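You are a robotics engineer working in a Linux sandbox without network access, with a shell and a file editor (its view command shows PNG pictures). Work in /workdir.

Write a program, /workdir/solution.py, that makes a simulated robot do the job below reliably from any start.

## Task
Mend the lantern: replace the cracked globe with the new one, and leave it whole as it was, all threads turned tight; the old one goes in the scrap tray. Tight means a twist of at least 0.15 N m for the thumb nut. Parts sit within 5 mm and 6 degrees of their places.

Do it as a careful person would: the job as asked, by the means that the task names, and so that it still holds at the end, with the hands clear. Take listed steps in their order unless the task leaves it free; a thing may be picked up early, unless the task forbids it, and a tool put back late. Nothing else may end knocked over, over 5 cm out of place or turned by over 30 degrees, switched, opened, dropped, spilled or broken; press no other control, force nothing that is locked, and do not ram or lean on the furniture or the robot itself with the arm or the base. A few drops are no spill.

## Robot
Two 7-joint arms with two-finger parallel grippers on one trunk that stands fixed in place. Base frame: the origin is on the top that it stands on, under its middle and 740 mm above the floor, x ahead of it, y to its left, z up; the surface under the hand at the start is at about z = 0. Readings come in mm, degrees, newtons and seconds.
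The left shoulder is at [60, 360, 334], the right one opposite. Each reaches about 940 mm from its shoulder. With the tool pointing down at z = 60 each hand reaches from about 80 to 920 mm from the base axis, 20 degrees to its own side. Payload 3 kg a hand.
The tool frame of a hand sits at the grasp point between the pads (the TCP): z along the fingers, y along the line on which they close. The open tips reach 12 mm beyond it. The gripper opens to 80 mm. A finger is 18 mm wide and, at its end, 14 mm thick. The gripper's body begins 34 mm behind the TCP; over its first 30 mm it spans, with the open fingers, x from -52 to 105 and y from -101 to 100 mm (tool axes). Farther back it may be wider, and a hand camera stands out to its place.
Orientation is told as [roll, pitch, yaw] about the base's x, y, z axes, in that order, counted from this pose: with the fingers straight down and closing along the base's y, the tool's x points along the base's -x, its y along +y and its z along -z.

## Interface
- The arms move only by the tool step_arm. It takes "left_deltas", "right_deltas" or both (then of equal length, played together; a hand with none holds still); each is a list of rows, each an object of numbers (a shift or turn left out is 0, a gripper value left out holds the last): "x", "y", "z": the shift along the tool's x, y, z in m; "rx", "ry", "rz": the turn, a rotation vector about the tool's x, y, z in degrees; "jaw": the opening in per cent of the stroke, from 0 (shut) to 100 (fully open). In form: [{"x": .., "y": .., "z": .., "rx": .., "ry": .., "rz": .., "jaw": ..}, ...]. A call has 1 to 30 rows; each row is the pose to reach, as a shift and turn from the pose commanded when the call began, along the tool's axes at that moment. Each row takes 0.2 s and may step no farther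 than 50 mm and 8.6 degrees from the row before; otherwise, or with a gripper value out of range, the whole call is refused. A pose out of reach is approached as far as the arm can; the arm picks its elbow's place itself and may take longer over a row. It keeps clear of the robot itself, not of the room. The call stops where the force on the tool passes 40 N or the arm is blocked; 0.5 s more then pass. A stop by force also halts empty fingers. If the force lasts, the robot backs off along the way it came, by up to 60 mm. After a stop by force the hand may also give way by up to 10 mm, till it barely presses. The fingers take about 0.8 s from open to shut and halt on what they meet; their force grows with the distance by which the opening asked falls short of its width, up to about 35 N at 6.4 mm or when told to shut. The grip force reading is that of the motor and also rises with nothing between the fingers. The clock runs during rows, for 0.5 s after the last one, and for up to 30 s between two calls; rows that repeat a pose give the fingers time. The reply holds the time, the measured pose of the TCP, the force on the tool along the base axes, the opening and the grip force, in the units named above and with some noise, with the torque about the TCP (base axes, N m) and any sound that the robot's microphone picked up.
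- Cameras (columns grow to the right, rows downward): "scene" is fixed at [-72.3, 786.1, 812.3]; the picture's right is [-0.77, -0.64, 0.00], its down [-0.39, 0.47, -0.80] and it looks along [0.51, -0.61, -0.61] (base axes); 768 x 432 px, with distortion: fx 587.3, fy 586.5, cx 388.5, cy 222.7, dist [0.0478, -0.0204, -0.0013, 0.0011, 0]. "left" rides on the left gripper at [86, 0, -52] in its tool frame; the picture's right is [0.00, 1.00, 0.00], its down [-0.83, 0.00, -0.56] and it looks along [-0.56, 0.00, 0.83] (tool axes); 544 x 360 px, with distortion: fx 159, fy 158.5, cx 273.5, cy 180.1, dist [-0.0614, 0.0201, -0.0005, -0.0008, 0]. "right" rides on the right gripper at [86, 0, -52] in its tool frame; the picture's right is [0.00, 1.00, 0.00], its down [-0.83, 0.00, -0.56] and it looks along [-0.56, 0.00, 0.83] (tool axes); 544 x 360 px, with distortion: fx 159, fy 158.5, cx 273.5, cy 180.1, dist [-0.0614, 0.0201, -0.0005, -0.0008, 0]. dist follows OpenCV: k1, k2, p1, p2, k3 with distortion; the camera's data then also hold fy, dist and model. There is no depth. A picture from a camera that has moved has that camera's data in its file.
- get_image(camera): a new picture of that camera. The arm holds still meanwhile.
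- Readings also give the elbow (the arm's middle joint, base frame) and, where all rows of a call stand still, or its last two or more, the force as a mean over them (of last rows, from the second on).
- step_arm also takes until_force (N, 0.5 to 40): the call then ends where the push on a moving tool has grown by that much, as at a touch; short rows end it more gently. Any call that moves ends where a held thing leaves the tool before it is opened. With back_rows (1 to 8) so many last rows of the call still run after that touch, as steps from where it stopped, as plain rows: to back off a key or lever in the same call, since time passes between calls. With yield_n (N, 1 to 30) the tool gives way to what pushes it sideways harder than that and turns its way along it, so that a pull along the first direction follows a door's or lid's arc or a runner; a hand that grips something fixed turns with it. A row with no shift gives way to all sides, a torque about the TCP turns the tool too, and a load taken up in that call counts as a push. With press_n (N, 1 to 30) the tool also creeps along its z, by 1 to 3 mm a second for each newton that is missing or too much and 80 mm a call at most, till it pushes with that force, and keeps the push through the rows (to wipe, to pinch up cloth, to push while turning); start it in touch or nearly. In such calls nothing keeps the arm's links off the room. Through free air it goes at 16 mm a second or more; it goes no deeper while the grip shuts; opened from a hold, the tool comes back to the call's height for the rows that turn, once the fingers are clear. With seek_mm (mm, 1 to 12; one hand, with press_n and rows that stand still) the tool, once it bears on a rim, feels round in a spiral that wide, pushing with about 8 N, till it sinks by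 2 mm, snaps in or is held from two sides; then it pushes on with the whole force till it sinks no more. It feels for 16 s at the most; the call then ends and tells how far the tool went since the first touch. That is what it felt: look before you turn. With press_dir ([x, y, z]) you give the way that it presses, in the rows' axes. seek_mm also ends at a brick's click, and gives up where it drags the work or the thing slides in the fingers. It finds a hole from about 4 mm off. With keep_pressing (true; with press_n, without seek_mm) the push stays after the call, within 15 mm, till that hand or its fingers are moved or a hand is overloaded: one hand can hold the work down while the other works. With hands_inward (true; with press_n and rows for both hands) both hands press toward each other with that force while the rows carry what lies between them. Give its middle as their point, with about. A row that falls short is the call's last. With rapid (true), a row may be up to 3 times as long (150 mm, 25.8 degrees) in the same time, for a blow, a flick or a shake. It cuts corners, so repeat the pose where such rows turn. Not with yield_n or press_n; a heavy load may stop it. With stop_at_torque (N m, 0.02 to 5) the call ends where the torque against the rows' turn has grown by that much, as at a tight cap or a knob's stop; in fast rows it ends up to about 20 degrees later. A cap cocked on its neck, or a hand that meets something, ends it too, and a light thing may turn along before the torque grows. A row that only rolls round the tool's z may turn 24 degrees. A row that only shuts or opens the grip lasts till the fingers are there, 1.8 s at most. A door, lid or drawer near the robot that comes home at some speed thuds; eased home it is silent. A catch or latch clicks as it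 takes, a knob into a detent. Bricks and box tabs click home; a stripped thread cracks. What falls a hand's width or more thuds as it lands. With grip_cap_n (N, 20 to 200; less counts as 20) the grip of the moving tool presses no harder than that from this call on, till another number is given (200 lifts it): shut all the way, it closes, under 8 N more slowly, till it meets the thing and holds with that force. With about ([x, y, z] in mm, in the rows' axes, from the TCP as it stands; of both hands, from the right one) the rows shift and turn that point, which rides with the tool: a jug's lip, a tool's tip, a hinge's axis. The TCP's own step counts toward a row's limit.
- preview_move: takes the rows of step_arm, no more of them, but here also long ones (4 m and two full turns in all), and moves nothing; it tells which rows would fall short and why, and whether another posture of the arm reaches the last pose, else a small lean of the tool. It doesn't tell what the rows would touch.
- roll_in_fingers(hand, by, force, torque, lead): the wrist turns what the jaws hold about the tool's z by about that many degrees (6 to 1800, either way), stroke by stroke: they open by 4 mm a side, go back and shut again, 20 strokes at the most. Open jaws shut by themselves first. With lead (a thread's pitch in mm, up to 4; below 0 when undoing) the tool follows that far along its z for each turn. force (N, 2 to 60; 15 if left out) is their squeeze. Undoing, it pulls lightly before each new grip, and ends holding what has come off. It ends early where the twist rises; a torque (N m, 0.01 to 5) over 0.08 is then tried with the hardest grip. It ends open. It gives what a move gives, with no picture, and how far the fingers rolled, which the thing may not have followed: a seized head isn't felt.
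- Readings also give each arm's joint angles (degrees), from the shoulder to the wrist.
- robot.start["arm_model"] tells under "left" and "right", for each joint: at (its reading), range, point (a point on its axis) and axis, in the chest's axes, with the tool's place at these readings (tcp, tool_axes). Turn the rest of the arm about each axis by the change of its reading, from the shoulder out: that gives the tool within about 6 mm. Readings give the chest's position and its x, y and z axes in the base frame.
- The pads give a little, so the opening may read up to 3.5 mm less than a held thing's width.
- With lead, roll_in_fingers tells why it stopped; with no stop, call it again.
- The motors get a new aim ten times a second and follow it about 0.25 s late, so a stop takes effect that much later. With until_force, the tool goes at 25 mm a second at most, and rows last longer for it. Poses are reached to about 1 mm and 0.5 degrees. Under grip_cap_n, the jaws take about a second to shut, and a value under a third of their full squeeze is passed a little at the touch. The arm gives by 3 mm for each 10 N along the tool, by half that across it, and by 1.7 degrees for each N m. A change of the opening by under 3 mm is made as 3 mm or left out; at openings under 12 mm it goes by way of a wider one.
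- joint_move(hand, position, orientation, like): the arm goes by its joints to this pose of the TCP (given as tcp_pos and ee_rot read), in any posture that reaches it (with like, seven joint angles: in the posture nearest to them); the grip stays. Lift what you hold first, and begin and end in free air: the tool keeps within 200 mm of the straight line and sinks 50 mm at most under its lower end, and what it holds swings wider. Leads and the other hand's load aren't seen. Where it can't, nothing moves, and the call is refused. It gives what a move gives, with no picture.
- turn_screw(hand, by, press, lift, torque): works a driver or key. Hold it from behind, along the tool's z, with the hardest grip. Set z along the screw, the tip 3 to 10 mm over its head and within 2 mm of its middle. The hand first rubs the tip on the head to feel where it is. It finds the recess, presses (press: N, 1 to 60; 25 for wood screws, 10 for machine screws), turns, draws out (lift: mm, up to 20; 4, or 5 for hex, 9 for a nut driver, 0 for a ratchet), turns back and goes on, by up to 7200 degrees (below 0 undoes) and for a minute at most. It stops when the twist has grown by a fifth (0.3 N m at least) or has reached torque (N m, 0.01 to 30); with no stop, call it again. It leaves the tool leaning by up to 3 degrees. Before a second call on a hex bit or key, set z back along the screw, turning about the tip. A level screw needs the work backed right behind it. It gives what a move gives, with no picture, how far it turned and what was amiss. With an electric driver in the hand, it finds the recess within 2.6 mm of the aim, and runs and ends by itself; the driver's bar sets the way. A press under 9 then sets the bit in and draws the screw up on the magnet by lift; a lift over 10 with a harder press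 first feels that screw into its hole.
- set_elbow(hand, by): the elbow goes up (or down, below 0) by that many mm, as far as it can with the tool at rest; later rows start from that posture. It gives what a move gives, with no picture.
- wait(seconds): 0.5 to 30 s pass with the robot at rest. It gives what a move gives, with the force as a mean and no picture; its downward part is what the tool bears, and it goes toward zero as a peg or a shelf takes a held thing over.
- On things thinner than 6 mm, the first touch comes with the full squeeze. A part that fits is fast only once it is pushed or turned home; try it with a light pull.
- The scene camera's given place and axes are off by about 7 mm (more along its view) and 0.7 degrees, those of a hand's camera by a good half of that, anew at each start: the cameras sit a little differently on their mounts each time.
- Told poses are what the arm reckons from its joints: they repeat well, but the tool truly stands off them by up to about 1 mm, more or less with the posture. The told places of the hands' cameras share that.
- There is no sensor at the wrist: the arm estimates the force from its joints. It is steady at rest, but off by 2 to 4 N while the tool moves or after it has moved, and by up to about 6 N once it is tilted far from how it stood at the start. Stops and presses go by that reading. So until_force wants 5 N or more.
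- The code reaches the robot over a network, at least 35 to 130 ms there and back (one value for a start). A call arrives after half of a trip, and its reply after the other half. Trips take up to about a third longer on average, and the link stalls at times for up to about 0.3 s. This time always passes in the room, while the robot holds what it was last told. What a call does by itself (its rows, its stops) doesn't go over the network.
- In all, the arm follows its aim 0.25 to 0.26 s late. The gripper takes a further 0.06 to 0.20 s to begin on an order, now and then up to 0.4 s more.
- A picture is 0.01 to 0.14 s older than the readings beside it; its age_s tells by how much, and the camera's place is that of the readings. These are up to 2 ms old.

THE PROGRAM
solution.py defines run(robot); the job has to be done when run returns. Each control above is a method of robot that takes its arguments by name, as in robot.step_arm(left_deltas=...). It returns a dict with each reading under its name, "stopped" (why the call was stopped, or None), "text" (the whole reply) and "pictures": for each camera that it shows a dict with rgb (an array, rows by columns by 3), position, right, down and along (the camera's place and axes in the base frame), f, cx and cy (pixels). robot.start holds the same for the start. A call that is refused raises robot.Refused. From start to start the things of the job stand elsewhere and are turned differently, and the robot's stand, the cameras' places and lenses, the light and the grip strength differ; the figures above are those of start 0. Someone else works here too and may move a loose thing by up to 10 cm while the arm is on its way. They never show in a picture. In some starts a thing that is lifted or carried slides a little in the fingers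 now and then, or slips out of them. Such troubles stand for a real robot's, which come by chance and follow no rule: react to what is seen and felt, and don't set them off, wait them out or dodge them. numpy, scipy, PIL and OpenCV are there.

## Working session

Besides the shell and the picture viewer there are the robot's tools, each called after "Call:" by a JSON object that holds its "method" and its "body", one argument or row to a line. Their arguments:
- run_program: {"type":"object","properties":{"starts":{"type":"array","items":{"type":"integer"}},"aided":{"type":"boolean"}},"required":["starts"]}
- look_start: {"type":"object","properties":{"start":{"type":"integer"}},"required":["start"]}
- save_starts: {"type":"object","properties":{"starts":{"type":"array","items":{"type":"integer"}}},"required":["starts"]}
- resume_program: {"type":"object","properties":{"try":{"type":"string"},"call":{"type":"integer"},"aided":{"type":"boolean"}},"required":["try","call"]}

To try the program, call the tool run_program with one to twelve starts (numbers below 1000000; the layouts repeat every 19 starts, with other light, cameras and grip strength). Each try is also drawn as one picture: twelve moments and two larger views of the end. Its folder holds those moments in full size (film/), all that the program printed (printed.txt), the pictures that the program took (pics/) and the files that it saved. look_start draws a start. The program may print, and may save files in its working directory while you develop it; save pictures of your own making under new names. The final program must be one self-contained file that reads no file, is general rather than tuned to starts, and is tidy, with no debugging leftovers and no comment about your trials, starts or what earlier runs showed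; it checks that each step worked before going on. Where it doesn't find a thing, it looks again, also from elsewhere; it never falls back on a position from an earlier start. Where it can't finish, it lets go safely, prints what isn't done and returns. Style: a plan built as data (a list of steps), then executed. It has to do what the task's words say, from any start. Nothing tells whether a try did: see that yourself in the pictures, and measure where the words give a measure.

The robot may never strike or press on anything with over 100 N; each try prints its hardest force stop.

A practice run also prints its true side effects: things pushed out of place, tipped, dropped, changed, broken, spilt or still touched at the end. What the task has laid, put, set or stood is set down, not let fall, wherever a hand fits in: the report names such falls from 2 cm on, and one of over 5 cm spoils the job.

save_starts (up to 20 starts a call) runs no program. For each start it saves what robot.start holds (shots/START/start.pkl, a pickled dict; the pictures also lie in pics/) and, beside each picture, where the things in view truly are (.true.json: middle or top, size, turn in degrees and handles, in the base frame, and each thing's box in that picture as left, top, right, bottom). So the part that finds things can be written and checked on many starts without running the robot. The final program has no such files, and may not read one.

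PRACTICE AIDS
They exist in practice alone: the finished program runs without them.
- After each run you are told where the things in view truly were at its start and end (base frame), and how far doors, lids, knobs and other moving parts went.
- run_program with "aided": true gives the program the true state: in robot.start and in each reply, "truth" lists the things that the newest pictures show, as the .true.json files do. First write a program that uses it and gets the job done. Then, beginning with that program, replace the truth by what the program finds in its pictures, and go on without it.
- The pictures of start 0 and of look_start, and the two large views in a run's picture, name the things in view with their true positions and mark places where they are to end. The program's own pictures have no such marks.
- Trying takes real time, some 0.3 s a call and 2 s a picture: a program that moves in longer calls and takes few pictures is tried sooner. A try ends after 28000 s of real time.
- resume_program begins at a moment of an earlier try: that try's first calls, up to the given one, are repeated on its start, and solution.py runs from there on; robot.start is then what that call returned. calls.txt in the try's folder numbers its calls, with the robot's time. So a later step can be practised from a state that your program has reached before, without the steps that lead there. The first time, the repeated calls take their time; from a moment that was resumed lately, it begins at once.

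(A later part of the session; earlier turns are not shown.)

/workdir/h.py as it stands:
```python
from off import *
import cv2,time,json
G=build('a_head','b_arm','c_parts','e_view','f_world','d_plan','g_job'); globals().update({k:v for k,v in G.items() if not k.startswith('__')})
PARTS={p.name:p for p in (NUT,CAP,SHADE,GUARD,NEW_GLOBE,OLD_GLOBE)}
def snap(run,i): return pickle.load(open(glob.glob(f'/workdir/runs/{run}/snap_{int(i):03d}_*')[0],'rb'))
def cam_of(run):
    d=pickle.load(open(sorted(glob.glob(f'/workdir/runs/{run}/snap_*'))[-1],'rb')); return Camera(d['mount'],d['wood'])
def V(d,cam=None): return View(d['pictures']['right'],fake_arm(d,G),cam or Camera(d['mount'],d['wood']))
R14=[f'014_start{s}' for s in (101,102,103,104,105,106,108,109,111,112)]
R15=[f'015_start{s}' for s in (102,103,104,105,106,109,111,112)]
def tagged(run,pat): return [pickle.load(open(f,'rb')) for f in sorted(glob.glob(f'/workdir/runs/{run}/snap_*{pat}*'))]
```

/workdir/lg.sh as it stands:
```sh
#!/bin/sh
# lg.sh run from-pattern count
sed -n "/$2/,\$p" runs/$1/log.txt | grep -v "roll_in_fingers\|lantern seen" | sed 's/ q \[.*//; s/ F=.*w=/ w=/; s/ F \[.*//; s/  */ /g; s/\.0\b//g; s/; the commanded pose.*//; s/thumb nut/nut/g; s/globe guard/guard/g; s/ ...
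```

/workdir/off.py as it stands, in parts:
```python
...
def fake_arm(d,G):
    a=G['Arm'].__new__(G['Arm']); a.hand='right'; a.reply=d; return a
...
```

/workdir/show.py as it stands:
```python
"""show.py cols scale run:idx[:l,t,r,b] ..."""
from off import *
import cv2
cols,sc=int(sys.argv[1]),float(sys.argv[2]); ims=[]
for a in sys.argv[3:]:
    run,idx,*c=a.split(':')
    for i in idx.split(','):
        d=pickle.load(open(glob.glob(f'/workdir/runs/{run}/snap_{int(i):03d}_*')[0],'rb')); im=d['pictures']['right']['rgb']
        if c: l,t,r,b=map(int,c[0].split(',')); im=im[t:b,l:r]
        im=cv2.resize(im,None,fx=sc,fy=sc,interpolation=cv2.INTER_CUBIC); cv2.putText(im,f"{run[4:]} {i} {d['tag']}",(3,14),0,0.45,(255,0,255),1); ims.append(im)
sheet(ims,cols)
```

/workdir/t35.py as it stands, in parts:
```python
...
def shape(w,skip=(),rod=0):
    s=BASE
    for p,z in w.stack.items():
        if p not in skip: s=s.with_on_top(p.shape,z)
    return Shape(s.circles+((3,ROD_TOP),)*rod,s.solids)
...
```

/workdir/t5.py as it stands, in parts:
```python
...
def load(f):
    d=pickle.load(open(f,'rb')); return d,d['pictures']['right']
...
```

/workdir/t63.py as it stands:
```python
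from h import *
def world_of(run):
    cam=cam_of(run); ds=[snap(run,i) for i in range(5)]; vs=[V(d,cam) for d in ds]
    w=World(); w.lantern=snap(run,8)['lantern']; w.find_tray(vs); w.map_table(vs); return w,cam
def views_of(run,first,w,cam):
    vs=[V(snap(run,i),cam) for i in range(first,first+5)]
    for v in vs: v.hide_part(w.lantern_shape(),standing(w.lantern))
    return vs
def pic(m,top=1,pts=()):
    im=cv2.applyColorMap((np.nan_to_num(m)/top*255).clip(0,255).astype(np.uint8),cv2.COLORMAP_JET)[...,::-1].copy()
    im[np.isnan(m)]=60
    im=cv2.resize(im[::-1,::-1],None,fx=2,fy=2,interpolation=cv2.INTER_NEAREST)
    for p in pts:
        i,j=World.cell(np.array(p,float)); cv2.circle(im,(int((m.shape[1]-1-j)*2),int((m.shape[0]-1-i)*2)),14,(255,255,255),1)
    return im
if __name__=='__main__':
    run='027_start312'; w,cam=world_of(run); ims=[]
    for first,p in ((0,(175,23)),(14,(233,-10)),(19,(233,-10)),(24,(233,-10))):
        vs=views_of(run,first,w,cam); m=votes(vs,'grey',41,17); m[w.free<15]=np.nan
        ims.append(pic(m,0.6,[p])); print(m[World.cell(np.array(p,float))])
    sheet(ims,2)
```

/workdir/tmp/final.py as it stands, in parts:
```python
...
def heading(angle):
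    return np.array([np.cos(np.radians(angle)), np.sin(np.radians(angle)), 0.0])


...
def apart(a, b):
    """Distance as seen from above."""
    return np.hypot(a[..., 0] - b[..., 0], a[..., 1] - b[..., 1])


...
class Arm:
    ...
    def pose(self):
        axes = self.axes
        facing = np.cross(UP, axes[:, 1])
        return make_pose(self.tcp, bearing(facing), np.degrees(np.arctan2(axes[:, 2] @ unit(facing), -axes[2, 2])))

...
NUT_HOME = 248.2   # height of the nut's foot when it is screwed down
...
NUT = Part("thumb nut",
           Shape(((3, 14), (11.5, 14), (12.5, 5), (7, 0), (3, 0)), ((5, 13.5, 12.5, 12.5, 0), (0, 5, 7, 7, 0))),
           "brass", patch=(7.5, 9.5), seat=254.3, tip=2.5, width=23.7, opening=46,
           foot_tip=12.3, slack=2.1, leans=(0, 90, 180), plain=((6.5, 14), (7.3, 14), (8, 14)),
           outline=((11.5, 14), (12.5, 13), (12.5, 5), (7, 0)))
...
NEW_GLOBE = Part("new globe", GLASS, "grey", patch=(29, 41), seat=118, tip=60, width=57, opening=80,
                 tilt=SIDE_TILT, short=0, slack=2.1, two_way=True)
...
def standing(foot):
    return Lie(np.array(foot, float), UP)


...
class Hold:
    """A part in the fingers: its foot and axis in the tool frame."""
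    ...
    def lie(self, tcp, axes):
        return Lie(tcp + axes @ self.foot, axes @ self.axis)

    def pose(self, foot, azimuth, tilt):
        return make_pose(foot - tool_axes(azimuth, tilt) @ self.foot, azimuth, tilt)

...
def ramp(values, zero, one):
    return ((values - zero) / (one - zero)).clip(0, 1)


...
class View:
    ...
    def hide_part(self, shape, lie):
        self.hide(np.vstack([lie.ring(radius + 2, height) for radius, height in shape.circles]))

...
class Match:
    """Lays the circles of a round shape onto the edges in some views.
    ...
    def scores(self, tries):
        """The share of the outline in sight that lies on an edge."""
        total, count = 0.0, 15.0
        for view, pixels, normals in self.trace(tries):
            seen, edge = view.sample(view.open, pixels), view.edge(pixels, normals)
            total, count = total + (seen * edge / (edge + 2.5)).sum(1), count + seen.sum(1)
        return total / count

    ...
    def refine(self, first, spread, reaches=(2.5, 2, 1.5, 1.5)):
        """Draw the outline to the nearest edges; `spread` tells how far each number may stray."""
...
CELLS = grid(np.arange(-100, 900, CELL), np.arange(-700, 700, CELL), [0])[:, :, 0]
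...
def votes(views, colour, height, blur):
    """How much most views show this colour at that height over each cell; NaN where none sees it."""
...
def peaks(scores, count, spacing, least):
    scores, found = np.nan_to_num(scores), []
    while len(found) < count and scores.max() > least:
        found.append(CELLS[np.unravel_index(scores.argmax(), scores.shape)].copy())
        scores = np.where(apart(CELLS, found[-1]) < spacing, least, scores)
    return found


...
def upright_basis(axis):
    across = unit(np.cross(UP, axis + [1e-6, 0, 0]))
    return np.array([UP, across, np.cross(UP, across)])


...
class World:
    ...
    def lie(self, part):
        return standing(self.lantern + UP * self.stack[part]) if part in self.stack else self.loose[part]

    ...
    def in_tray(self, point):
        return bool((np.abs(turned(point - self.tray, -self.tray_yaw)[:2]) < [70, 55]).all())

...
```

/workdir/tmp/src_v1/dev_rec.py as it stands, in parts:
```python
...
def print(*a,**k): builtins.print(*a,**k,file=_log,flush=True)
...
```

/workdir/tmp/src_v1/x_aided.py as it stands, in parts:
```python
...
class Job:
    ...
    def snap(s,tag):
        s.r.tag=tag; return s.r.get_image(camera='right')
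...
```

View /workdir/tmp/m1.png

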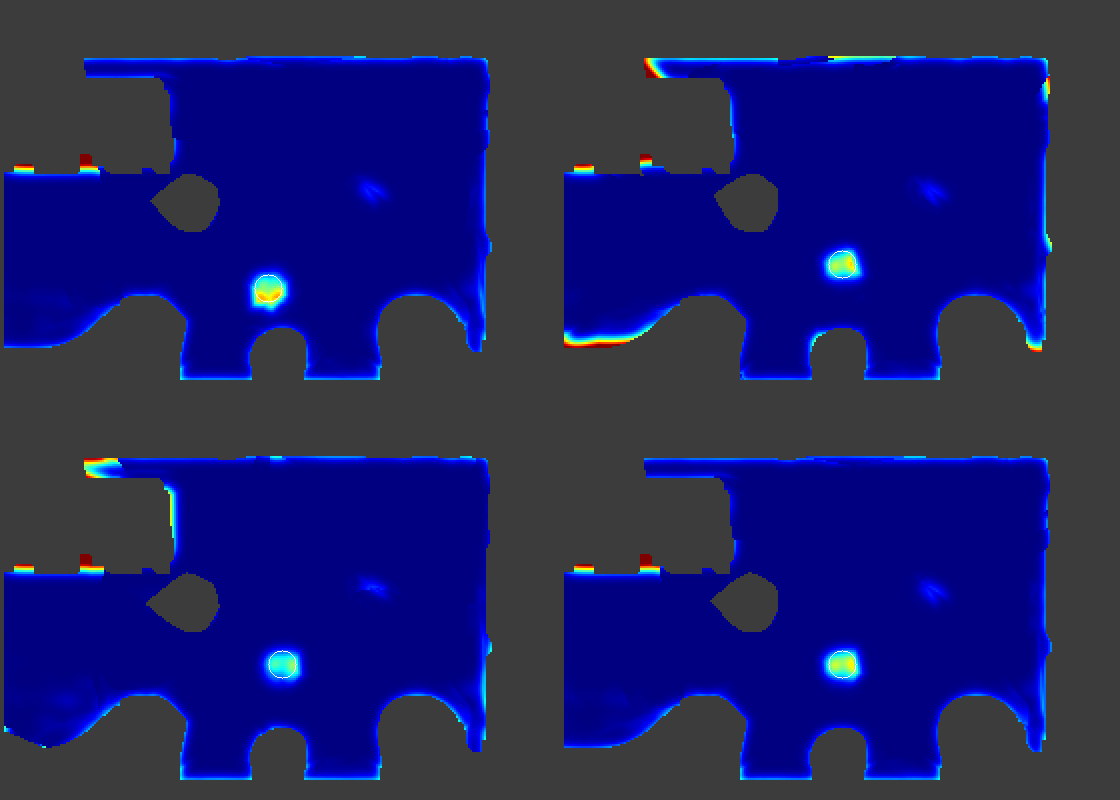

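View /workdir/tmp/m.png

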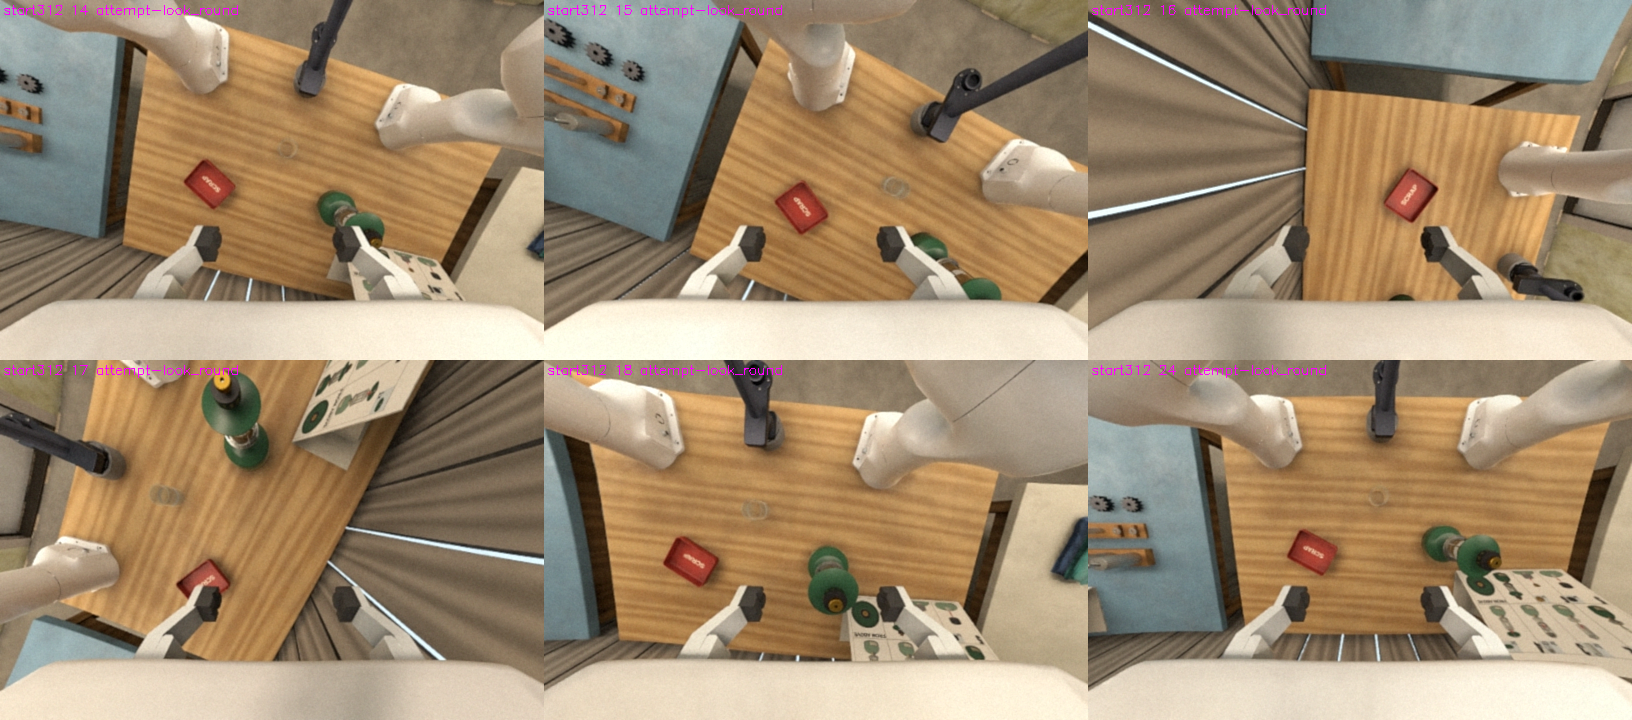

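```bash
cd /workdir; cat > t64.py <<'E'
"""cache: for every look round and every loose part, its vote maps"""
from t63 import *
import re
out=[]
for r in sorted(glob.glob('runs/01[456]_*')+glob.glob('runs/02[1-9]_*')):
    run=r[5:]
    fs=sorted(glob.glob(r+'/snap_*'))
    if len(fs)<9 or 'look_round' not in fs[0]: continue
    idx=[i for i,f in enumerate(fs) if 'look_round' in f and 'look_over' not in f]
    firsts=[]; 
    for i in idx:
        if (not firsts or i>=firsts[-1]+5) and all(j in idx for j in range(i,i+5)): firsts.append(i)
    try: w,cam=world_of(run)
    except Exception as e: print(run,e); continue
    bg=None; seen=set()
    for first in firsts:
        T={}
        for i in range(first,first+5):
            for t in snap(run,i).get('truth') or []: T[t['name']]=t
        if not T: break
        L=snap(run,first+4)['lantern']
        if L is not None: w.lantern=L
        w.stack={p:(NUT_HOME if p==NUT else p.seat) for n,p in PARTS.items() if n in T and T[n]['centre'][2]>140}
        vs=views_of(run,first,w,cam)
        loose={n:T[n] for n in PARTS if n in T and T[n]['centre'][2]<100 and T[n]['centre'][2]>-5}
        for n,t in loose.items():
            key=(n,tuple(np.round(np.array(t['centre'])/10)))
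            if key in seen: continue
            seen.add(key); p=PARTS[n]; h=min(p.shape.height/2,p.patch[1]); maps={}
            for div in (1.7,1.2):
                maps[div]=(votes(vs,p.colour,h,p.shape.radius/div).astype(np.float16), None if bg is None else votes(bg,p.colour,h,p.shape.radius/div).astype(np.float16))
            out.append(dict(run=run,first=first,part=n,c=np.array(t['centre']),tilt=t['tilt'],maps=maps,free=w.free.astype(np.float16),lantern=w.lantern,tray=bool(w.in_tray(np.array(t['centre']))),others={k:np.array(v['centre']) for k,v in loose.items() if k!=n}))
        if bg is None:
            for v in vs: v.hide_part(NEW_GLOBE.shape,standing(np.array(T['new globe']['centre'])*[1,1,0]))
            bg=vs
pickle.dump(out,open('tmp/hints.pkl','wb')); print(len(out))
E
time python3 t64.py
```

```text
358
real	3m1.088s
user	2m54.015s
sys	0m3.391s
```

```bash
cd /workdir; cat > t65.py <<'E'
from h import *
from collections import Counter,defaultdict
H=pickle.load(open('tmp/hints.pkl','rb'))
def spots(g,div,edge,count=8):
    p=PARTS[g['part']]; s,b=g['maps'][div]; s=s.astype(float); free=g['free'].astype(float)
    if b is not None and p!=NEW_GLOBE: s=s-ndimage.maximum_filter(np.nan_to_num(b.astype(float)),7)
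    s[(free<p.shape.radius/2)|(apart(CELLS,g['lantern'])<60+p.shape.radius/2)]=0
    if edge: s*=edge[0]+(1-edge[0])*ramp(free,edge[1],edge[2])
    if p.colour=='grey':
        for n,c in g['others'].items(): s[apart(CELLS,c)<PARTS[n].shape.radius+10]=0
    return peaks(s,count,1.3*p.shape.radius+10,0.03 if not edge else 0.01)
for div,edge in ((1.7,None),(1.7,(0.2,20,70)),(1.2,(0.2,20,70)),(1.2,(0.1,20,80))):
    R=defaultdict(Counter); D=defaultdict(list); bad=[]
    for g in H:
        sp=spots(g,div,edge); d=[np.abs(x-g['c'])[:2].max() for x in sp]
        k=next((i for i,x in enumerate(d) if x<26),9); key=g['part']+(' tray' if g['tray'] else '')
        R[key][k]+=1
        if k<9: D[key].append(d[k])
        if k>0 and not g['tray']: bad.append((g['run'],g['first'],g['part'],g['c'].tolist(),k))
    print(div,edge)
    for k in R: print('  ',k,sorted(R[k].items()),np.round(np.mean(D[k]),1) if D[k] else '',max(D[k],default=0))
    if edge and div==1.2: print(bad)
E
python3 t65.py
```

```text
1.7 None
   new globe [(0, 55), (1, 13), (2, 4), (3, 6), (4, 5), (5, 1), (9, 3)] 17.8 25.0
   cracked globe tray [(3, 1), (5, 1), (9, 41)] 16.5 17.0
   thumb nut [(0, 80)] 2.1 14.0
   vent cap [(0, 36), (1, 4), (2, 5), (5, 5), (6, 3), (7, 4)] 2.7 13.0
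   lantern shade [(0, 39), (9, 3)] 12.5 25.0
   globe guard [(0, 27), (1, 7), (2, 2), (6, 1), (9, 10)] 10.6 24.0
   new globe tray [(0, 1)] 14.0 14.0
   globe guard tray [(2, 1)] 3.0 3.0
1.7 (0.2, 20, 70)
   new globe [(0, 73), (1, 9), (3, 3), (9, 2)] 17.8 25.0
   cracked globe tray [(2, 1), (3, 1), (7, 1), (9, 40)] 19.0 24.0
   thumb nut [(0, 80)] 2.1 14.0
   vent cap [(0, 53), (1, 3), (7, 1)] 2.7 13.0
   lantern shade [(0, 39), (9, 3)] 12.5 25.0
   globe guard [(0, 32), (1, 4), (2, 1), (9, 10)] 10.6 24.0
   new globe tray [(0, 1)] 14.0 14.0
   globe guard tray [(0, 1)] 3.0 3.0
1.2 (0.2, 20, 70)
   new globe [(0, 82), (1, 2), (5, 3)] 12.4 24.0
   cracked globe tray [(2, 1), (3, 2), (9, 40)] 17.7 22.0
   thumb nut [(0, 80)] 2.2 14.0
   vent cap [(0, 46), (1, 7), (2, 3), (7, 1)] 3.0 13.0
   lantern shade [(0, 39), (9, 3)] 9.5 20.0
   globe guard [(0, 33), (1, 6), (2, 3), (3, 1), (5, 1), (9, 3)] 13.2 24.0
   new globe tray [(0, 1)] 1.0 1.0
   globe guard tray [(1, 1)] 3.0 3.0
[('015_start102', 31, 'vent cap', [578.0, -56.0, 9.0], 1), ('015_start102', 78, 'vent cap', [585.0, -54.0, 9.0], 1), ('015_start102', 144, 'globe guard', [531.0, -310.0, 37.0], 9), ('015_start103', 98, 'globe guard', [584.0, -114.0, 37.0], 5), ('015_start105', 38, 'vent cap', [528.0, 57.0, 9.0], 1), ('015_start111', 69, 'vent cap', [466.0, -167.0, 9.0], 1), ('015_start112', 103, 'globe guard', [705.0, -139.0, 49.0], 1), ('016_start1', 45, 'globe guard', [436.0, -126.0, 37.0], 9), ('016_start1', 75, 'new globe', [242.0, 71.0, 41.0], 1), ('016_start2', 51, 'lantern shade', [320.0, -137.0, 12.0], 9), ('016_start3', 298, 'new globe', [464.0, 37.0, 41.0], 1), ('016_start4', 197, 'globe guard', [506.0, -6.0, 37.0], 9), ('016_start4', 240, 'lantern shade', [303.0, 178.0, 12.0], 9), ('016_start6', 115, 'globe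 guard', [537.0, -170.0, 36.0], 1), ('016_start7', 112, 'globe guard', [595.0, -269.0, 49.0], 1), ('016_start7', 178, 'vent cap', [465.0, 95.0, 9.0], 7), ('016_start8', 33, 'vent cap', [467.0, 113.0, 9.0], 1), ('021_start202', 0, 'new globe', [358.0, -23.0, 41.0], 5), ('022_start201', 112, 'vent cap', [510.0, -3.0, 9.0], 2), ('022_start202', 0, 'new globe', [358.0, -23.0, 41.0], 5), ('022_start207', 73, 'lantern shade', [424.0, -109.0, 12.0], 9), ('022_start207', 93, 'globe guard', [555.0, -113.0, 36.0], 2), ('023_start200', 64, 'globe guard', [626.0, 53.0, 49.0], 1), ('023_start203', 51, 'vent cap', [278.0, 170.0, 9.0], 1), ('023_start206', 52, 'vent cap', [441.0, -161.0, 9.0], 2), ('023_start206', 52, 'globe guard', [620.0, -156.0, 49.0], 2), ('023_start206', 84, 'globe guard', [494.0, -249.0, 53.0], 2), ('023_start206', 110, 'globe guard', [474.0, -249.0, 53.0], 3), ('023_start208', 52, 'vent cap', [485.0, -115.0, 9.0], 2), ('023_start208', 52, 'globe guard', [540.0, 59.0, 49.0], 1), ('023_start211', 116, 'globe guard', [516.0, 21.0, 36.0], 1), ('027_start315', 41, 'vent cap', [411.0, 15.0, 9.0], 1), ('027_start316', 0, 'new globe', [358.0, -23.0, 41.0], 5)]
1.2 (0.1, 20, 80)
   new globe [(0, 82), (1, 2), (4, 1), (5, 2)] 12.3 24.0
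   cracked globe tray [(1, 1), (2, 1), (3, 1), (9, 40)] 17.7 22.0
   thumb nut [(0, 80)] 2.2 14.0
   vent cap [(0, 47), (1, 6), (2, 3), (7, 1)] 3.3 20.0
   lantern shade [(0, 39), (9, 3)] 9.5 20.0
   globe guard [(0, 34), (1, 5), (2, 3), (3, 1), (4, 1), (9, 3)] 13.2 24.0
   new globe tray [(0, 1)] 1.0 1.0
   globe guard tray [(0, 1)] 3.0 3.0
[('015_start102', 78, 'vent cap', [585.0, -54.0, 9.0], 1), ('015_start102', 144, 'globe guard', [531.0, -310.0, 37.0], 9), ('015_start103', 98, 'globe guard', [584.0, -114.0, 37.0], 4), ('015_start105', 38, 'vent cap', [528.0, 57.0, 9.0], 1), ('015_start111', 69, 'vent cap', [466.0, -167.0, 9.0], 1), ('015_start112', 103, 'globe guard', [705.0, -139.0, 49.0], 1), ('016_start1', 45, 'globe guard', [436.0, -126.0, 37.0], 9), ('016_start1', 75, 'new globe', [242.0, 71.0, 41.0], 1), ('016_start2', 51, 'lantern shade', [320.0, -137.0, 12.0], 9), ('016_start3', 298, 'new globe', [464.0, 37.0, 41.0], 1), ('016_start4', 197, 'globe guard', [506.0, -6.0, 37.0], 9), ('016_start4', 240, 'lantern shade', [303.0, 178.0, 12.0], 9), ('016_start6', 115, 'globe guard', [537.0, -170.0, 36.0], 1), ('016_start7', 178, 'vent cap', [465.0, 95.0, 9.0], 7), ('016_start8', 33, 'vent cap', [467.0, 113.0, 9.0], 1), ('021_start202', 0, 'new globe', [358.0, -23.0, 41.0], 5), ('022_start201', 112, 'vent cap', [510.0, -3.0, 9.0], 2), ('022_start202', 0, 'new globe', [358.0, -23.0, 41.0], 5), ('022_start207', 73, 'lantern shade', [424.0, -109.0, 12.0], 9), ('022_start207', 93, 'globe guard', [555.0, -113.0, 36.0], 2), ('023_start200', 64, 'globe guard', [626.0, 53.0, 49.0], 1), ('023_start203', 51, 'vent cap', [278.0, 170.0, 9.0], 1), ('023_start206', 52, 'vent cap', [441.0, -161.0, 9.0], 2), ('023_start206', 52, 'globe guard', [620.0, -156.0, 49.0], 2), ('023_start206',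 84, 'globe guard', [494.0, -249.0, 53.0], 2), ('023_start206', 110, 'globe guard', [474.0, -249.0, 53.0], 3), ('023_start208', 52, 'vent cap', [485.0, -115.0, 9.0], 2), ('023_start208', 52, 'globe guard', [540.0, 59.0, 49.0], 1), ('023_start211', 116, 'globe guard', [516.0, 21.0, 36.0], 1), ('027_start315', 41, 'vent cap', [411.0, 15.0, 9.0], 1), ('027_start316', 0, 'new globe', [358.0, -23.0, 41.0], 4)]
```

```bash
cd /workdir; grep -h "lie cracked globe" runs/02[1-7]_*/log.txt | sed 's/.*c=\[\(.*\)\] lean/\1 lean/' | cut -c1-120 | awk '{print $0}' | sort -t's' -k2 | head -70; python3 show.py 3 2 027_start315:40:140,60,400,300 027_start312:66:140,60,400,300 027_start315:39:140,60,400,300
```

```text
631.1 -34.5  29.2 lean 90 az 155 score 0.05 true c=[492.0, -211.0, 45.0] tilt 0 yaw -65.0
350.7 -75.3  29.2 lean 90 az -56 score 0.07 true c=[492.0, -211.0, 45.0] tilt 0 yaw -65.0
 87.1 -38.2  29.2 lean 90 az -166 score 0.08 true c=[492.0, -211.0, 45.0] tilt 0 yaw -65.0
254.2  66.6  29.2 lean 90 az -171 score 0.08 true c=[492.0, -211.0, 45.0] tilt 0 yaw -65.0
76.4  9.3 29.2 lean 90 az 150 score 0.08 true c=[492.0, -211.0, 45.0] tilt 0 yaw -65.0
79.8 14.9 29.2 lean 90 az 149 score 0.08 true c=[492.0, -211.0, 45.0] tilt 0 yaw -65.0
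282.9  89.9  29.2 lean 90 az 8 score 0.16 true c=[492.0, -211.0, 45.0] tilt 0 yaw -65.0
319.9  91.8  29.2 lean 90 az 6 score 0.17 true c=[492.0, -211.0, 45.0] tilt 0 yaw -65.0
 713.3 -533.4   29.2 lean 90 az -122 score 0.18 true c=[492.0, -211.0, 45.0] tilt 0 yaw -65.0
124.9 -30.5  29.2 lean 90 az 15 score 0.19 true c=[492.0, -211.0, 45.0] tilt 0 yaw -65.0
162.   -4.8  29.2 lean 90 az 17 score 0.20 true c=[492.0, -211.0, 45.0] tilt 0 yaw -65.0
317.7 -63.5  29.2 lean 90 az -134 score 0.21 true c=[492.0, -211.0, 45.0] tilt 0 yaw -65.0
 725.9 -499.4   29.2 lean 90 az 58 score 0.22 true c=[492.0, -211.0, 45.0] tilt 0 yaw -65.0
 761.4 -486.5   29.2 lean 90 az 60 score 0.22 true c=[492.0, -211.0, 45.0] tilt 0 yaw -65.0
129.8   4.8  29.2 lean 90 az 150 score 0.22 true c=[492.0, -211.0, 45.0] tilt 0 yaw -65.0
125.6  -6.5  29.2 lean 90 az 149 score 0.23 true c=[492.0, -211.0, 45.0] tilt 0 yaw -65.0
159.9 -12.5  29.2 lean 90 az -30 score 0.23 true c=[492.0, -211.0, 45.0] tilt 0 yaw -65.0
162.5 -13.5  29.2 lean 90 az -31 score 0.24 true c=[492.0, -211.0, 45.0] tilt 0 yaw -65.0
312.  -18.8  29.2 lean 90 az 106 score 0.24 true c=[492.0, -211.0, 45.0] tilt 0 yaw -65.0
326.4 -62.8  29.2 lean 90 az -76 score 0.24 true c=[492.0, -211.0, 45.0] tilt 0 yaw -65.0
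321.8  -9.2  29.2 lean 90 az 122 score 0.25 true c=[492.0, -211.0, 45.0] tilt 0 yaw -65.0
327.9 -65.5  29.2 lean 90 az 121 score 0.25 true c=[492.0, -211.0, 45.0] tilt 0 yaw -65.0
333.3 -55.2  29.2 lean 90 az 45 score 0.25 true c=[492.0, -211.0, 45.0] tilt 0 yaw -65.0
341.2 -38.7  29.2 lean 90 az 105 score 0.26 true c=[492.0, -211.0, 45.0] tilt 0 yaw -65.0
356.8 -31.6  29.2 lean 90 az 46 score 0.26 true c=[492.0, -211.0, 45.0] tilt 0 yaw -65.0
307.9 -24.3  41.  lean 0 az 0 score 0.27 true c=[492.0, -211.0, 45.0] tilt 0 yaw -65.0
307.9 -24.6  41.  lean 0 az 0 score 0.27 true c=[492.0, -211.0, 45.0] tilt 0 yaw -65.0
325.4 -24.1  41.  lean 0 az 0 score 0.27 true c=[492.0, -211.0, 45.0] tilt 0 yaw -65.0
619.9 -47.4  29.2 lean 90 az -26 score 0.27 true c=[492.0, -211.0, 45.0] tilt 0 yaw -65.0
 490.8 -209.6   45.  lean 0 az 0 score 0.28 true c=[492.0, -211.0, 45.0] tilt 0 yaw -65.0
625.8 -56.4  41.  lean 0 az 0 score 0.29 true c=[492.0, -211.0, 45.0] tilt 0 yaw -65.0
577.2 -18.8  29.2 lean 90 az 153 score 0.30 true c=[492.0, -211.0, 45.0] tilt 0 yaw -65.0
607.9 -33.9  29.2 lean 90 az 155 score 0.31 true c=[492.0, -211.0, 45.0] tilt 0 yaw -65.0
345.4 -35.4  41.  lean 0 az 0 score 0.33 true c=[492.0, -211.0, 45.0] tilt 0 yaw -65.0
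 273.1 -155.8   45.  lean 0 az 0 score 0.40 true c=[274.0, -156.0, 45.0] tilt 0 yaw 97.0
 337.7 -159.7   45.  lean 0 az 0 score 0.40 true c=[336.0, -159.0, 45.0] tilt 0 yaw 165.0
 512.2 -254.3   45.  lean 0 az 0 score 0.40 true c=[512.0, -256.0, 45.0] tilt 0 yaw -158.0
218.5 -79.4  45.  lean 0 az 0 score 0.41 true c=[219.0, -79.0, 45.0] tilt 0 yaw 16.0
 276.8 -154.1   45.  lean 0 az 0 score 0.41 true c=[276.0, -153.0, 45.0] tilt 0 yaw 97.0
 463.5 -151.1   45.  lean 0 az 0 score 0.41 true c=[464.0, -150.0, 45.0] tilt 0 yaw -126.0
 384.7 -143.9   45.  lean 0 az 0 score 0.42 true c=[385.0, -145.0, 45.0] tilt 0 yaw -131.0
521.4 -92.8  45.  lean 0 az 0 score 0.42 true c=[522.0, -94.0, 45.0] tilt 0 yaw -151.0
 265.2 -173.6   45.  lean 0 az 0 score 0.43 true c=[264.0, -174.0, 45.0] tilt 0 yaw 57.0
 388.8 -188.    45.  lean 0 az 0 score 0.43 true c=[389.0, -188.0, 45.0] tilt 0 yaw 126.0
 387.1 -144.5   45.  lean 0 az 0 score 0.44 true c=[387.0, -145.0, 45.0] tilt 0 yaw 30.0
 196.9 -107.1   45.  lean 0 az 0 score 0.45 true c=[198.0, -107.0, 45.0] tilt 0 yaw -78.0
 202.6 -103.9   45.  lean 0 az 0 score 0.45 true c=[202.0, -105.0, 45.0] tilt 0 yaw -73.0
 404.  -250.9   45.  lean 0 az 0 score 0.45 true c=[404.0, -250.0, 45.0] tilt 0 yaw -83.0
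 434.4 -265.2   45.  lean 0 az 0 score 0.45 true c=[434.0, -264.0, 45.0] tilt 0 yaw -102.0
201.  -76.5  45.  lean 0 az 0 score 0.47 true c=[201.0, -77.0, 45.0] tilt 0 yaw -95.0
224.3 -80.2  45.  lean 0 az 0 score 0.47 true c=[223.0, -80.0, 45.0] tilt 0 yaw -44.0
 239.9 -121.    45.  lean 0 az 0 score 0.47 true c=[240.0, -120.0, 45.0] tilt 0 yaw -67.0
 281.3 -256.    45.  lean 0 az 0 score 0.47 true c=[280.0, -256.0, 45.0] tilt 0 yaw -53.0
 377.1 -218.6   45.  lean 0 az 0 score 0.47 true c=[376.0, -219.0, 45.0] tilt 0 yaw -113.0
 204.8 -102.3   45.  lean 0 az 0 score 0.48 true c=[204.0, -103.0, 45.0] tilt 0 yaw -73.0
 273.3 -157.2   45.  lean 0 az 0 score 0.48 true c=[274.0, -157.0, 45.0] tilt 0 yaw -143.0
 387.1 -183.6   45.  lean 0 az 0 score 0.48 true c=[386.0, -183.0, 45.0] tilt 0 yaw -175.0
 476.  -219.6   45.  lean 0 az 0 score 0.48 true c=[476.0, -220.0, 45.0] tilt 0 yaw -90.0
 277.9 -257.    45.  lean 0 az 0 score 0.49 true c=[278.0, -256.0, 45.0] tilt 0 yaw -53.0
 239.1 -118.    45.  lean 0 az 0 score 0.50 true c=[238.0, -118.0, 45.0] tilt 0 yaw -67.0
 427.1 -234.6   45.  lean 0 az 0 score 0.50 true c=[426.0, -236.0, 45.0] tilt 0 yaw -134.0
520.3 -92.9  45.  lean 0 az 0 score 0.50 true c=[520.0, -93.0, 45.0] tilt 0 yaw -148.0
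 389.7 -184.3   45.  lean 0 az 0 score 0.51 true c=[388.0, -185.0, 45.0] tilt 0 yaw -174.0
```

View /workdir/tmp/m.png

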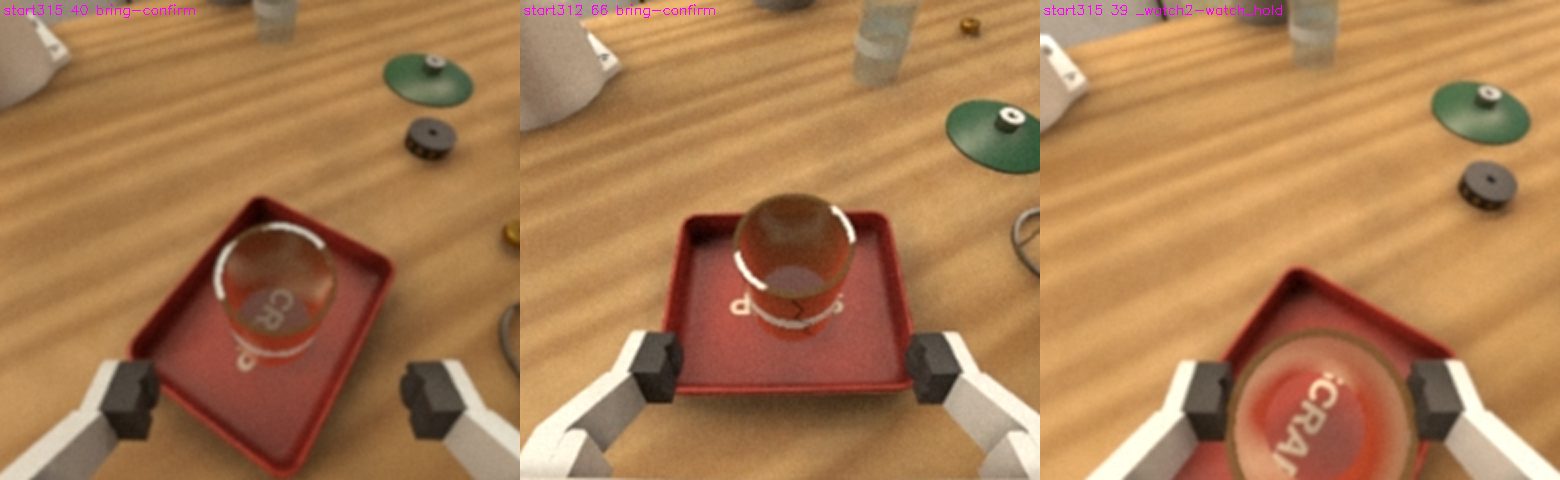

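```bash
cd /workdir; ./lg.sh 027_start315 "put the cracked" 16 200; cat src/x_drop.py; cat t61.py; grep -h "down \[" runs/02[1-7]_*/log.txt | sed 's/.*high //; s/ F.*//' | awk '$1>6' | sort -n | tr '\n' ' '; echo; grep -h "SLID" runs/02[47]_*/log.txt | sed 's/.*SLID//' | tr '\n' ';'
```

```text
put the cracked globe into the scrap tray
 [125] reach [491.4 180.1 191.2 120. 65. ] room 1.00
 [129|37] rod cracked globe [491.4 180. ] h 117.8 score 0.46 true c=[492, 179, 159] tilt 0
 [131|38] rod cracked globe [491.5 180. ] h 117.6 score 0.43 true c=[492, 179, 159] tilt 0
 [137] carry to [ 488. -209. 4.] room 1.00 az 120->150 tilt 65->65 level 65
 [141|39] hold off [-2.3 1.7 13.8] tilt 0
 [143] down [ 488. -209. 4.] True high 14
 [146|40] lie cracked globe near [ 488. -209.] c=[ 490.8 -209.6 45. ] lean 0 az 0 score 0.28 true c=[492, -211, 45] tilt 0
 trouble: the cracked globe is not in sight
 spots cracked globe [[640, -20], [710, -480], [650, -70], [775, 485], [135, -45]] true c=[492, -211, 45] tilt 0
 [165|48] lie cracked globe near [640. -20.] c=[607.9 -33.9 29.2] lean 90 az 155 score 0.31 true c=[492, -211, 45] tilt 0
 [165|48] lie cracked globe near [644.9 -51.5] c=[619.9 -47.4 29.2] lean 90 az -26 score 0.27 true c=[492, -211, 45] tilt 0
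 [165|48] lie cracked globe near [570.8 -16.3] c=[577.2 -18.8 29.2] lean 90 az 153 score 0.30 true c=[492, -211, 45] tilt 0
 [173|51] lie cracked globe near [ 710. -480.] c=[ 725.9 -499.4 29.2] lean 90 az 58 score 0.22 true c=[492, -211, 45] tilt 0
 [173|51] lie cracked globe near [ 704.4 -534.4] c=[ 713.3 -533.4 29.2] lean 90 az -122 score 0.18 true c=[492, -211, 45] tilt 0
 [173|51] lie cracked globe near [ 747.3 -464.5] c=[ 761.4 -486.5 29.2] lean 90 az 60 score 0.22 true c=[492, -211, 45] tilt 0

import random
_force=dict(on=False)
_rows=Arm.rows
def _rows2(self,rows,**o):
    if _force['on'] and sys._getframe(2).f_code.co_name=='move' and sys._getframe(3).f_code.co_name=='put' and len(rows)>4:
        _force['on']=False
        k=_force['rng'].randrange(0,len(rows)); w=min(80,self.width+6)
        rows=(rows+rows[-1:]*3)[:min(30,k+3)]; rows=[dict(r,jaw=w/0.8) if i>=max(0,min(k,27)-1) else r for i,r in enumerate(rows)]
        try: _rows(self,rows)
        except Slipped: pass
        print('   FORCED DROP at',self.pose); raise Slipped('forced')
    return _rows(self,rows,**o)
Arm.rows=_rows2
def _exp(robot):
    global TRIES
    TRIES=5
    job = Job(robot); gone=set(); _force['rng']=rng=random.Random(str(robot.start['right_tcp_pos'])+'a')
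    for title,*step in PLAN:
        part=step[1] if len(step)>1 else None
        if part in gone: continue
        print(title)
        _force['on']= step[0] in(Job.set_aside,Job.fit) and rng.random()<{NUT:.9,CAP:.8,GUARD:.7,SHADE:.3}.get(part,0)
        if not job.attempt(*step):
            print('GAVE UP',title,_true(part) if part else '')
            if part in (None,OLD_GLOBE,NEW_GLOBE) or (part in job.world.stack and step[0]==Job.set_aside): return
            job.let_go(); job.world.lost.pop(part,None); gone.add(part)
            if part!=NUT: gone.add(NUT)
    print('mended' if not gone else 'ended')
_run=_exp
from h import *
from itertools import product
for name in sys.argv[1:]:
  out=[]
  for x in pickle.load(open('tmp/holds.pkl','rb')):
    if x[0]!=name or abs(x[4])>15 or abs(x[2])>15 or x[5]>5: continue
    d=pickle.load(open(x[1],'rb')); p=PARTS[name]; a=fake_arm(d,G); h=Hold(p,*d['hold'][1:]); v=V(d); az=a.pose[3]
    m=Match([v],p.shape,h.lie(a.tcp,a.axes),upright_basis(heading(az)))
    tries=np.array([m.refine(np.pad([-dn,0.,-o],(0,8)),[0.5,0.7,0.7],(2,1.5)) for dn,o in product(range(0,11,2),(0,2.5,5))]); sc=m.scores(tries); b=tries[sc.argmax()]
    acc=sc.max()>sc[0]+0.17
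    if acc or abs(x[2])>3: print(name,x[1][5:26],'true f,s,u',np.array(x[2:5]),'est',b[[2,1,0]]*[-1,1,1],f'score {sc.max():.2f} at rest {sc[0]:.2f}',acc)
7.2 7.8 8.5 12.4 14.0 14.2 25.0 25.4 25.4 26.1 26.2 26.9 41.0 41.5 41.6 41.8 42.1 42.7 
 [0.1 0.8 2.1] level -0; [ 0.4 -0.3  2.3] level -0; [-9.   0.1  4.4] level 65; [ 0.6 -0.4  2.5] level -0; [0.6 0.  2.4] level 0; [-0.8 -0.8  3.4] level -0; [-0.1 -0.3  6.2] level -0; [-0.1 -0.4  4.3] level -0;
```

```bash
cd /workdir; cat t58.py | head -30; cat t59.py | head -30; grep -l "holds.pkl" t*.py
```

```text
from t32 import *
def settle(part,lie,spot):
    l=lie.lean
    ax=UP if l<35 else -UP if l>155 else -tool_axes(bearing(lie.axis)+180,138)[:,2] if l>120 else heading(bearing(lie.axis))
    return resting(part,spot,ax)
for n in range(int(sys.argv[2])):
    s=rng.integers(19); part=GUARD; w,R=prepared(s,part)
    spot=R.spots(part,200)[0]+heading(rng.uniform(0,360))*rng.uniform(0,60)
    lie=resting(part,spot,-tool_axes(rng.uniform(0,360),138)[:,2]); c=spot
    out=[f'{s} lean {lie.lean:.0f} az {bearing(lie.axis):.0f} at {c[:2].astype(int)} d {apart(c,w.lantern):.0f} free {w.room_at(c):.0f}']; t0=time.time()
    for k in range(6):
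        w.place(part,lie)
        if lie.lean<10: out.append('OK'); break
        r=R.rescue(part,lie)
        if r.room<LEAST_ROOM: out.append('STUCK'); break
        q=R.follow(r.posture[None],r.way[None,:3],part)[2][0]; w.drop(part)
        c3=R.carry(r.hold,q,r.way[2],[r.goal],None); g=r.way[2]; d=c3.way[4]
        true=Hold.of(part,lie,g[:3],tool_axes(*g[3:])); tcp=(g[:3]-lie.foot); h=tcp@lie.axis; rad=np.linalg.norm(tcp-h*lie.axis)
        l2=true.lie(d[:3],tool_axes(*d[3:])); lie=settle(part,l2,r.goal)
        out.append(f'{r.room:.1f}/{c3.room:.1f} t{g[4]:.0f}>{d[4]:.0f} lev {r.hold.level:.0f} h{h:.0f} r{rad:.0f} l{r.hold.landing[0]:.0f}>{l2.lean:.0f}')
    print(*out,f'{time.time()-t0:.0f}s',sep=' | ',flush=True)
from h import *
import re
rows=[]
for f in sorted(glob.glob('runs/02[1-9]_*/snap_*watch_hold*')+glob.glob('runs/01[46]_*/snap_*watch_hold*')):
    d=pickle.load(open(f,'rb'))
    if not d.get('hold') or not d.get('truth'): continue
    p=PARTS[d['hold'][0]]; t=truth(d,p.name)
    if t is None or t['tilt']>12: continue
    a=fake_arm(d,G); h=Hold(p,*d['hold'][1:]); c=h.lie(a.tcp,a.axes).at(p.shape.height/2); e=np.array(t['centre'])-c; az=a.pose[3]
    rows.append((p.name,f,e@heading(az),e@heading(az+90),e[2],t['tilt'],a.width,a.pose[4]))
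pickle.dump(rows,open('tmp/holds.pkl','wb'))
for n in PARTS:
    r=np.array([x[2:] for x in rows if x[0]==n]); print(n,len(r))
    for k,nm in enumerate(('fwd','side','up','tilt','width')): print('   ',nm,np.percentile(r[:,k],[0,5,25,50,75,95,100]))
for x in rows:
    if x[0]=='globe guard' and x[1].startswith('runs/024'): print(x[1][5:26],np.array(x[2:]))
t59.py
t60.py
t61.py
```

```bash
cd /workdir; python3 t59.py | grep -v "^024"; cat > t66.py <<'E'
from h import *
for name in sys.argv[1:]:
  n=0; marg=[]
  for x in pickle.load(open('tmp/holds.pkl','rb')):
    if x[0]!=name or abs(x[4])>25 or abs(x[2])>15 or x[5]>5: continue
    d=pickle.load(open(x[1],'rb')); p=PARTS[name]; a=fake_arm(d,G); h=Hold(p,*d['hold'][1:]); v=V(d); az=a.pose[3]
    m=Match([v],p.shape,h.lie(a.tcp,a.axes),upright_basis(heading(az)))
    tries=np.array([m.refine(np.pad([-dn,0.,-o],(0,8)),[0.5,0.7,0.7],(2,1.5)) for dn,o in product(np.arange(0,p.shape.height-p.tip+1,2),(0,2.5,5) if p.tilt else (0,))]); sc=m.scores(tries); b=tries[sc.argmax()]
    acc=sc.max()>sc[0]+0.17; n+=1; marg.append(sc.max()-sc[0])
    if acc or abs(x[2])>3 or abs(x[4])>3: print(name,x[1][5:26],'true f,s,u',np.array(x[2:5]),'est',b[[2,1,0]]*[-1,1,1],f'score {sc.max():.2f} at rest {sc[0]:.2f}',acc)
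  print(name,n,np.sort(marg)[-12:])
E
python3 t66.py 'cracked globe' 'new globe' 'vent cap' 'thumb nut'
```

```text
thumb nut 194
    fwd [-2.39 -1.61 -0.86 -0.24  0.25  1.33  2.58]
    side [-1.16 -0.67 -0.34 -0.01  0.19  0.59  0.87]
    up [-5.6  -1.63 -0.3   0.2   0.6   1.6   2.8 ]
    tilt [ 0.  0.  0.  1.  1. 10. 11.]
    width [23.4  23.5  23.7  23.8  23.98 24.14 24.3 ]
vent cap 131
    fwd [-2.56 -1.94 -0.67  0.    0.71  1.66  2.97]
    side [-0.9  -0.62 -0.28 -0.05  0.22  0.7   0.84]
    up [-6.9  -0.95 -0.3   0.07  0.4   0.9   1.3 ]
    tilt [0. 0. 0. 0. 0. 1. 5.]
    width [42.9 43.2 43.6 44.8 45.1 45.4 45.4]
lantern shade 120
    fwd [-2.41 -1.44 -0.55  0.12  0.74  1.65  1.91]
    side [-1.32 -0.71 -0.37 -0.03  0.24  0.58  1.09]
    up [-5.1 -1.3 -0.6 -0.2  0.1  0.4  0.9]
    tilt [0. 0. 0. 0. 0. 1. 6.]
    width [19.6 19.8 20.1 20.8 21.1 21.4 21.5]
globe guard 148
    fwd [-2.51 -1.46 -0.47  0.17  1.14  2.3   5.47]
    side [-1.34 -0.7  -0.31 -0.    0.35  0.87  2.09]
    up [-8.82 -7.89 -0.74 -0.11  0.38  0.98  1.37]
    tilt [0. 0. 0. 0. 1. 2. 7.]
    width [46.5  46.57 46.9  47.4  47.9  48.2  48.5 ]
new globe 90
    fwd [-2.08 -0.88 -0.1   0.44  0.81  1.63  2.87]
    side [-1.06 -0.61 -0.24  0.04  0.28  0.66  0.93]
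    up [-1.37 -0.63 -0.36 -0.07  0.34 34.22 34.74]
    tilt [0. 0. 0. 0. 1. 1. 4.]
    width [56.6  56.74 57.   57.1  57.4  57.6  57.8 ]
cracked globe 62
    fwd [-319.88   -2.84   -0.7     0.38    1.2     2.11    2.55]
    side [-104.24   -0.58   -0.22    0.08    0.32    0.63  226.36]
    up [-19.27 -18.66  -0.45  -0.07   0.33   0.93  79.28]
    tilt [0. 0. 0. 0. 0. 1. 2.]
    width [56.4 56.5 57.1 57.3 57.4 57.6 57.7]
cracked globe 016_start8/snap_131__ true f,s,u [ -0.98  -0.01 -18.67] est [ 5.32  0.26 -8.04] score 0.38 at rest 0.38 False
cracked globe 016_start8/snap_132__ true f,s,u [ -2.33   0.34 -19.07] est [ 2.21  0.17 -0.02] score 0.28 at rest 0.20 False
cracked globe 016_start8/snap_133__ true f,s,u [ -2.39  -0.23 -18.77] est [2.3  0.15 0.01] score 0.32 at rest 0.24 False
cracked globe 016_start8/snap_134__ true f,s,u [ -2.98   0.36 -19.27] est [ 4.53  0.17 -4.06] score 0.28 at rest 0.25 False
cracked globe 016_start8/snap_135__ true f,s,u [ -2.6    0.23 -18.47] est [ 4.47  0.09 -4.08] score 0.28 at rest 0.25 False
cracked globe 024_start304/snap_079 true f,s,u [-1.24  0.27 -4.77] est [  0.18  -0.11 -19.94] score 0.44 at rest 0.36 False
cracked globe 027_start315/snap_039 true f,s,u [ -2.85   0.33 -13.77] est [ 3.04  0.2  -3.94] score 0.47 at rest 0.44 False
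cracked globe 60 [0.07 0.08 0.08 0.08 0.09 0.09 0.09 0.1  0.1  0.11 0.12 0.13]
new globe 84 [0.01 0.01 0.01 0.01 0.02 0.03 0.04 0.05 0.06 0.07 0.08 0.09]
vent cap 023_start200/snap_111 true f,s,u [ 0.92  0.03 -4.  ] est [-0.35  0.54 -4.27] score 0.58 at rest 0.11 True
vent cap 023_start203/snap_021 true f,s,u [ 0.96 -0.06 -4.7 ] est [-0.91  0.23 -5.49] score 0.53 at rest 0.19 True
vent cap 027_start322/snap_021 true f,s,u [-1.56  0.76 -6.9 ] est [-0.06  0.34 -6.22] score 0.61 at rest 0.11 True
vent cap 131 [0.01 0.01 0.01 0.01 0.02 0.02 0.02 0.03 0.03 0.34 0.47 0.5 ]
thumb nut 024_start300/snap_015 true f,s,u [ 0.56 -0.64 -2.9 ] est [ 0.13 -0.77 -2.11] score 0.59 at rest 0.22 True
thumb nut 024_start303/snap_015 true f,s,u [ 0.22  0.07 -1.5 ] est [ 0.43  0.32 -2.29] score 0.63 at rest 0.18 True
thumb nut 024_start304/snap_147 true f,s,u [ 0.11 -0.21 -3.1 ] est [ 0.6   0.4  -2.52] score 0.60 at rest 0.17 True
thumb nut 024_start306/snap_015 true f,s,u [ 0.4  -0.66 -2.7 ] est [ 0.61 -0.01 -2.39] score 0.59 at rest 0.11 True
thumb nut 026_start301/snap_015 true f,s,u [-0.12 -0.18 -3.3 ] est [-0.26 -0.21 -3.8 ] score 0.61 at rest 0.14 True
thumb nut 026_start301/snap_162 true f,s,u [-1.32  0.22 -5.6 ] est [-0.34  0.42 -5.78] score 0.58 at rest 0.20 True
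thumb nut 026_start302/snap_125 true f,s,u [ 0.2  -0.05 -2.5 ] est [ 0.27 -0.34 -2.22] score 0.61 at rest 0.13 True
thumb nut 174 [0.01 0.01 0.01 0.07 0.09 0.37 0.38 0.43 0.45 0.47 0.48 0.49]
```

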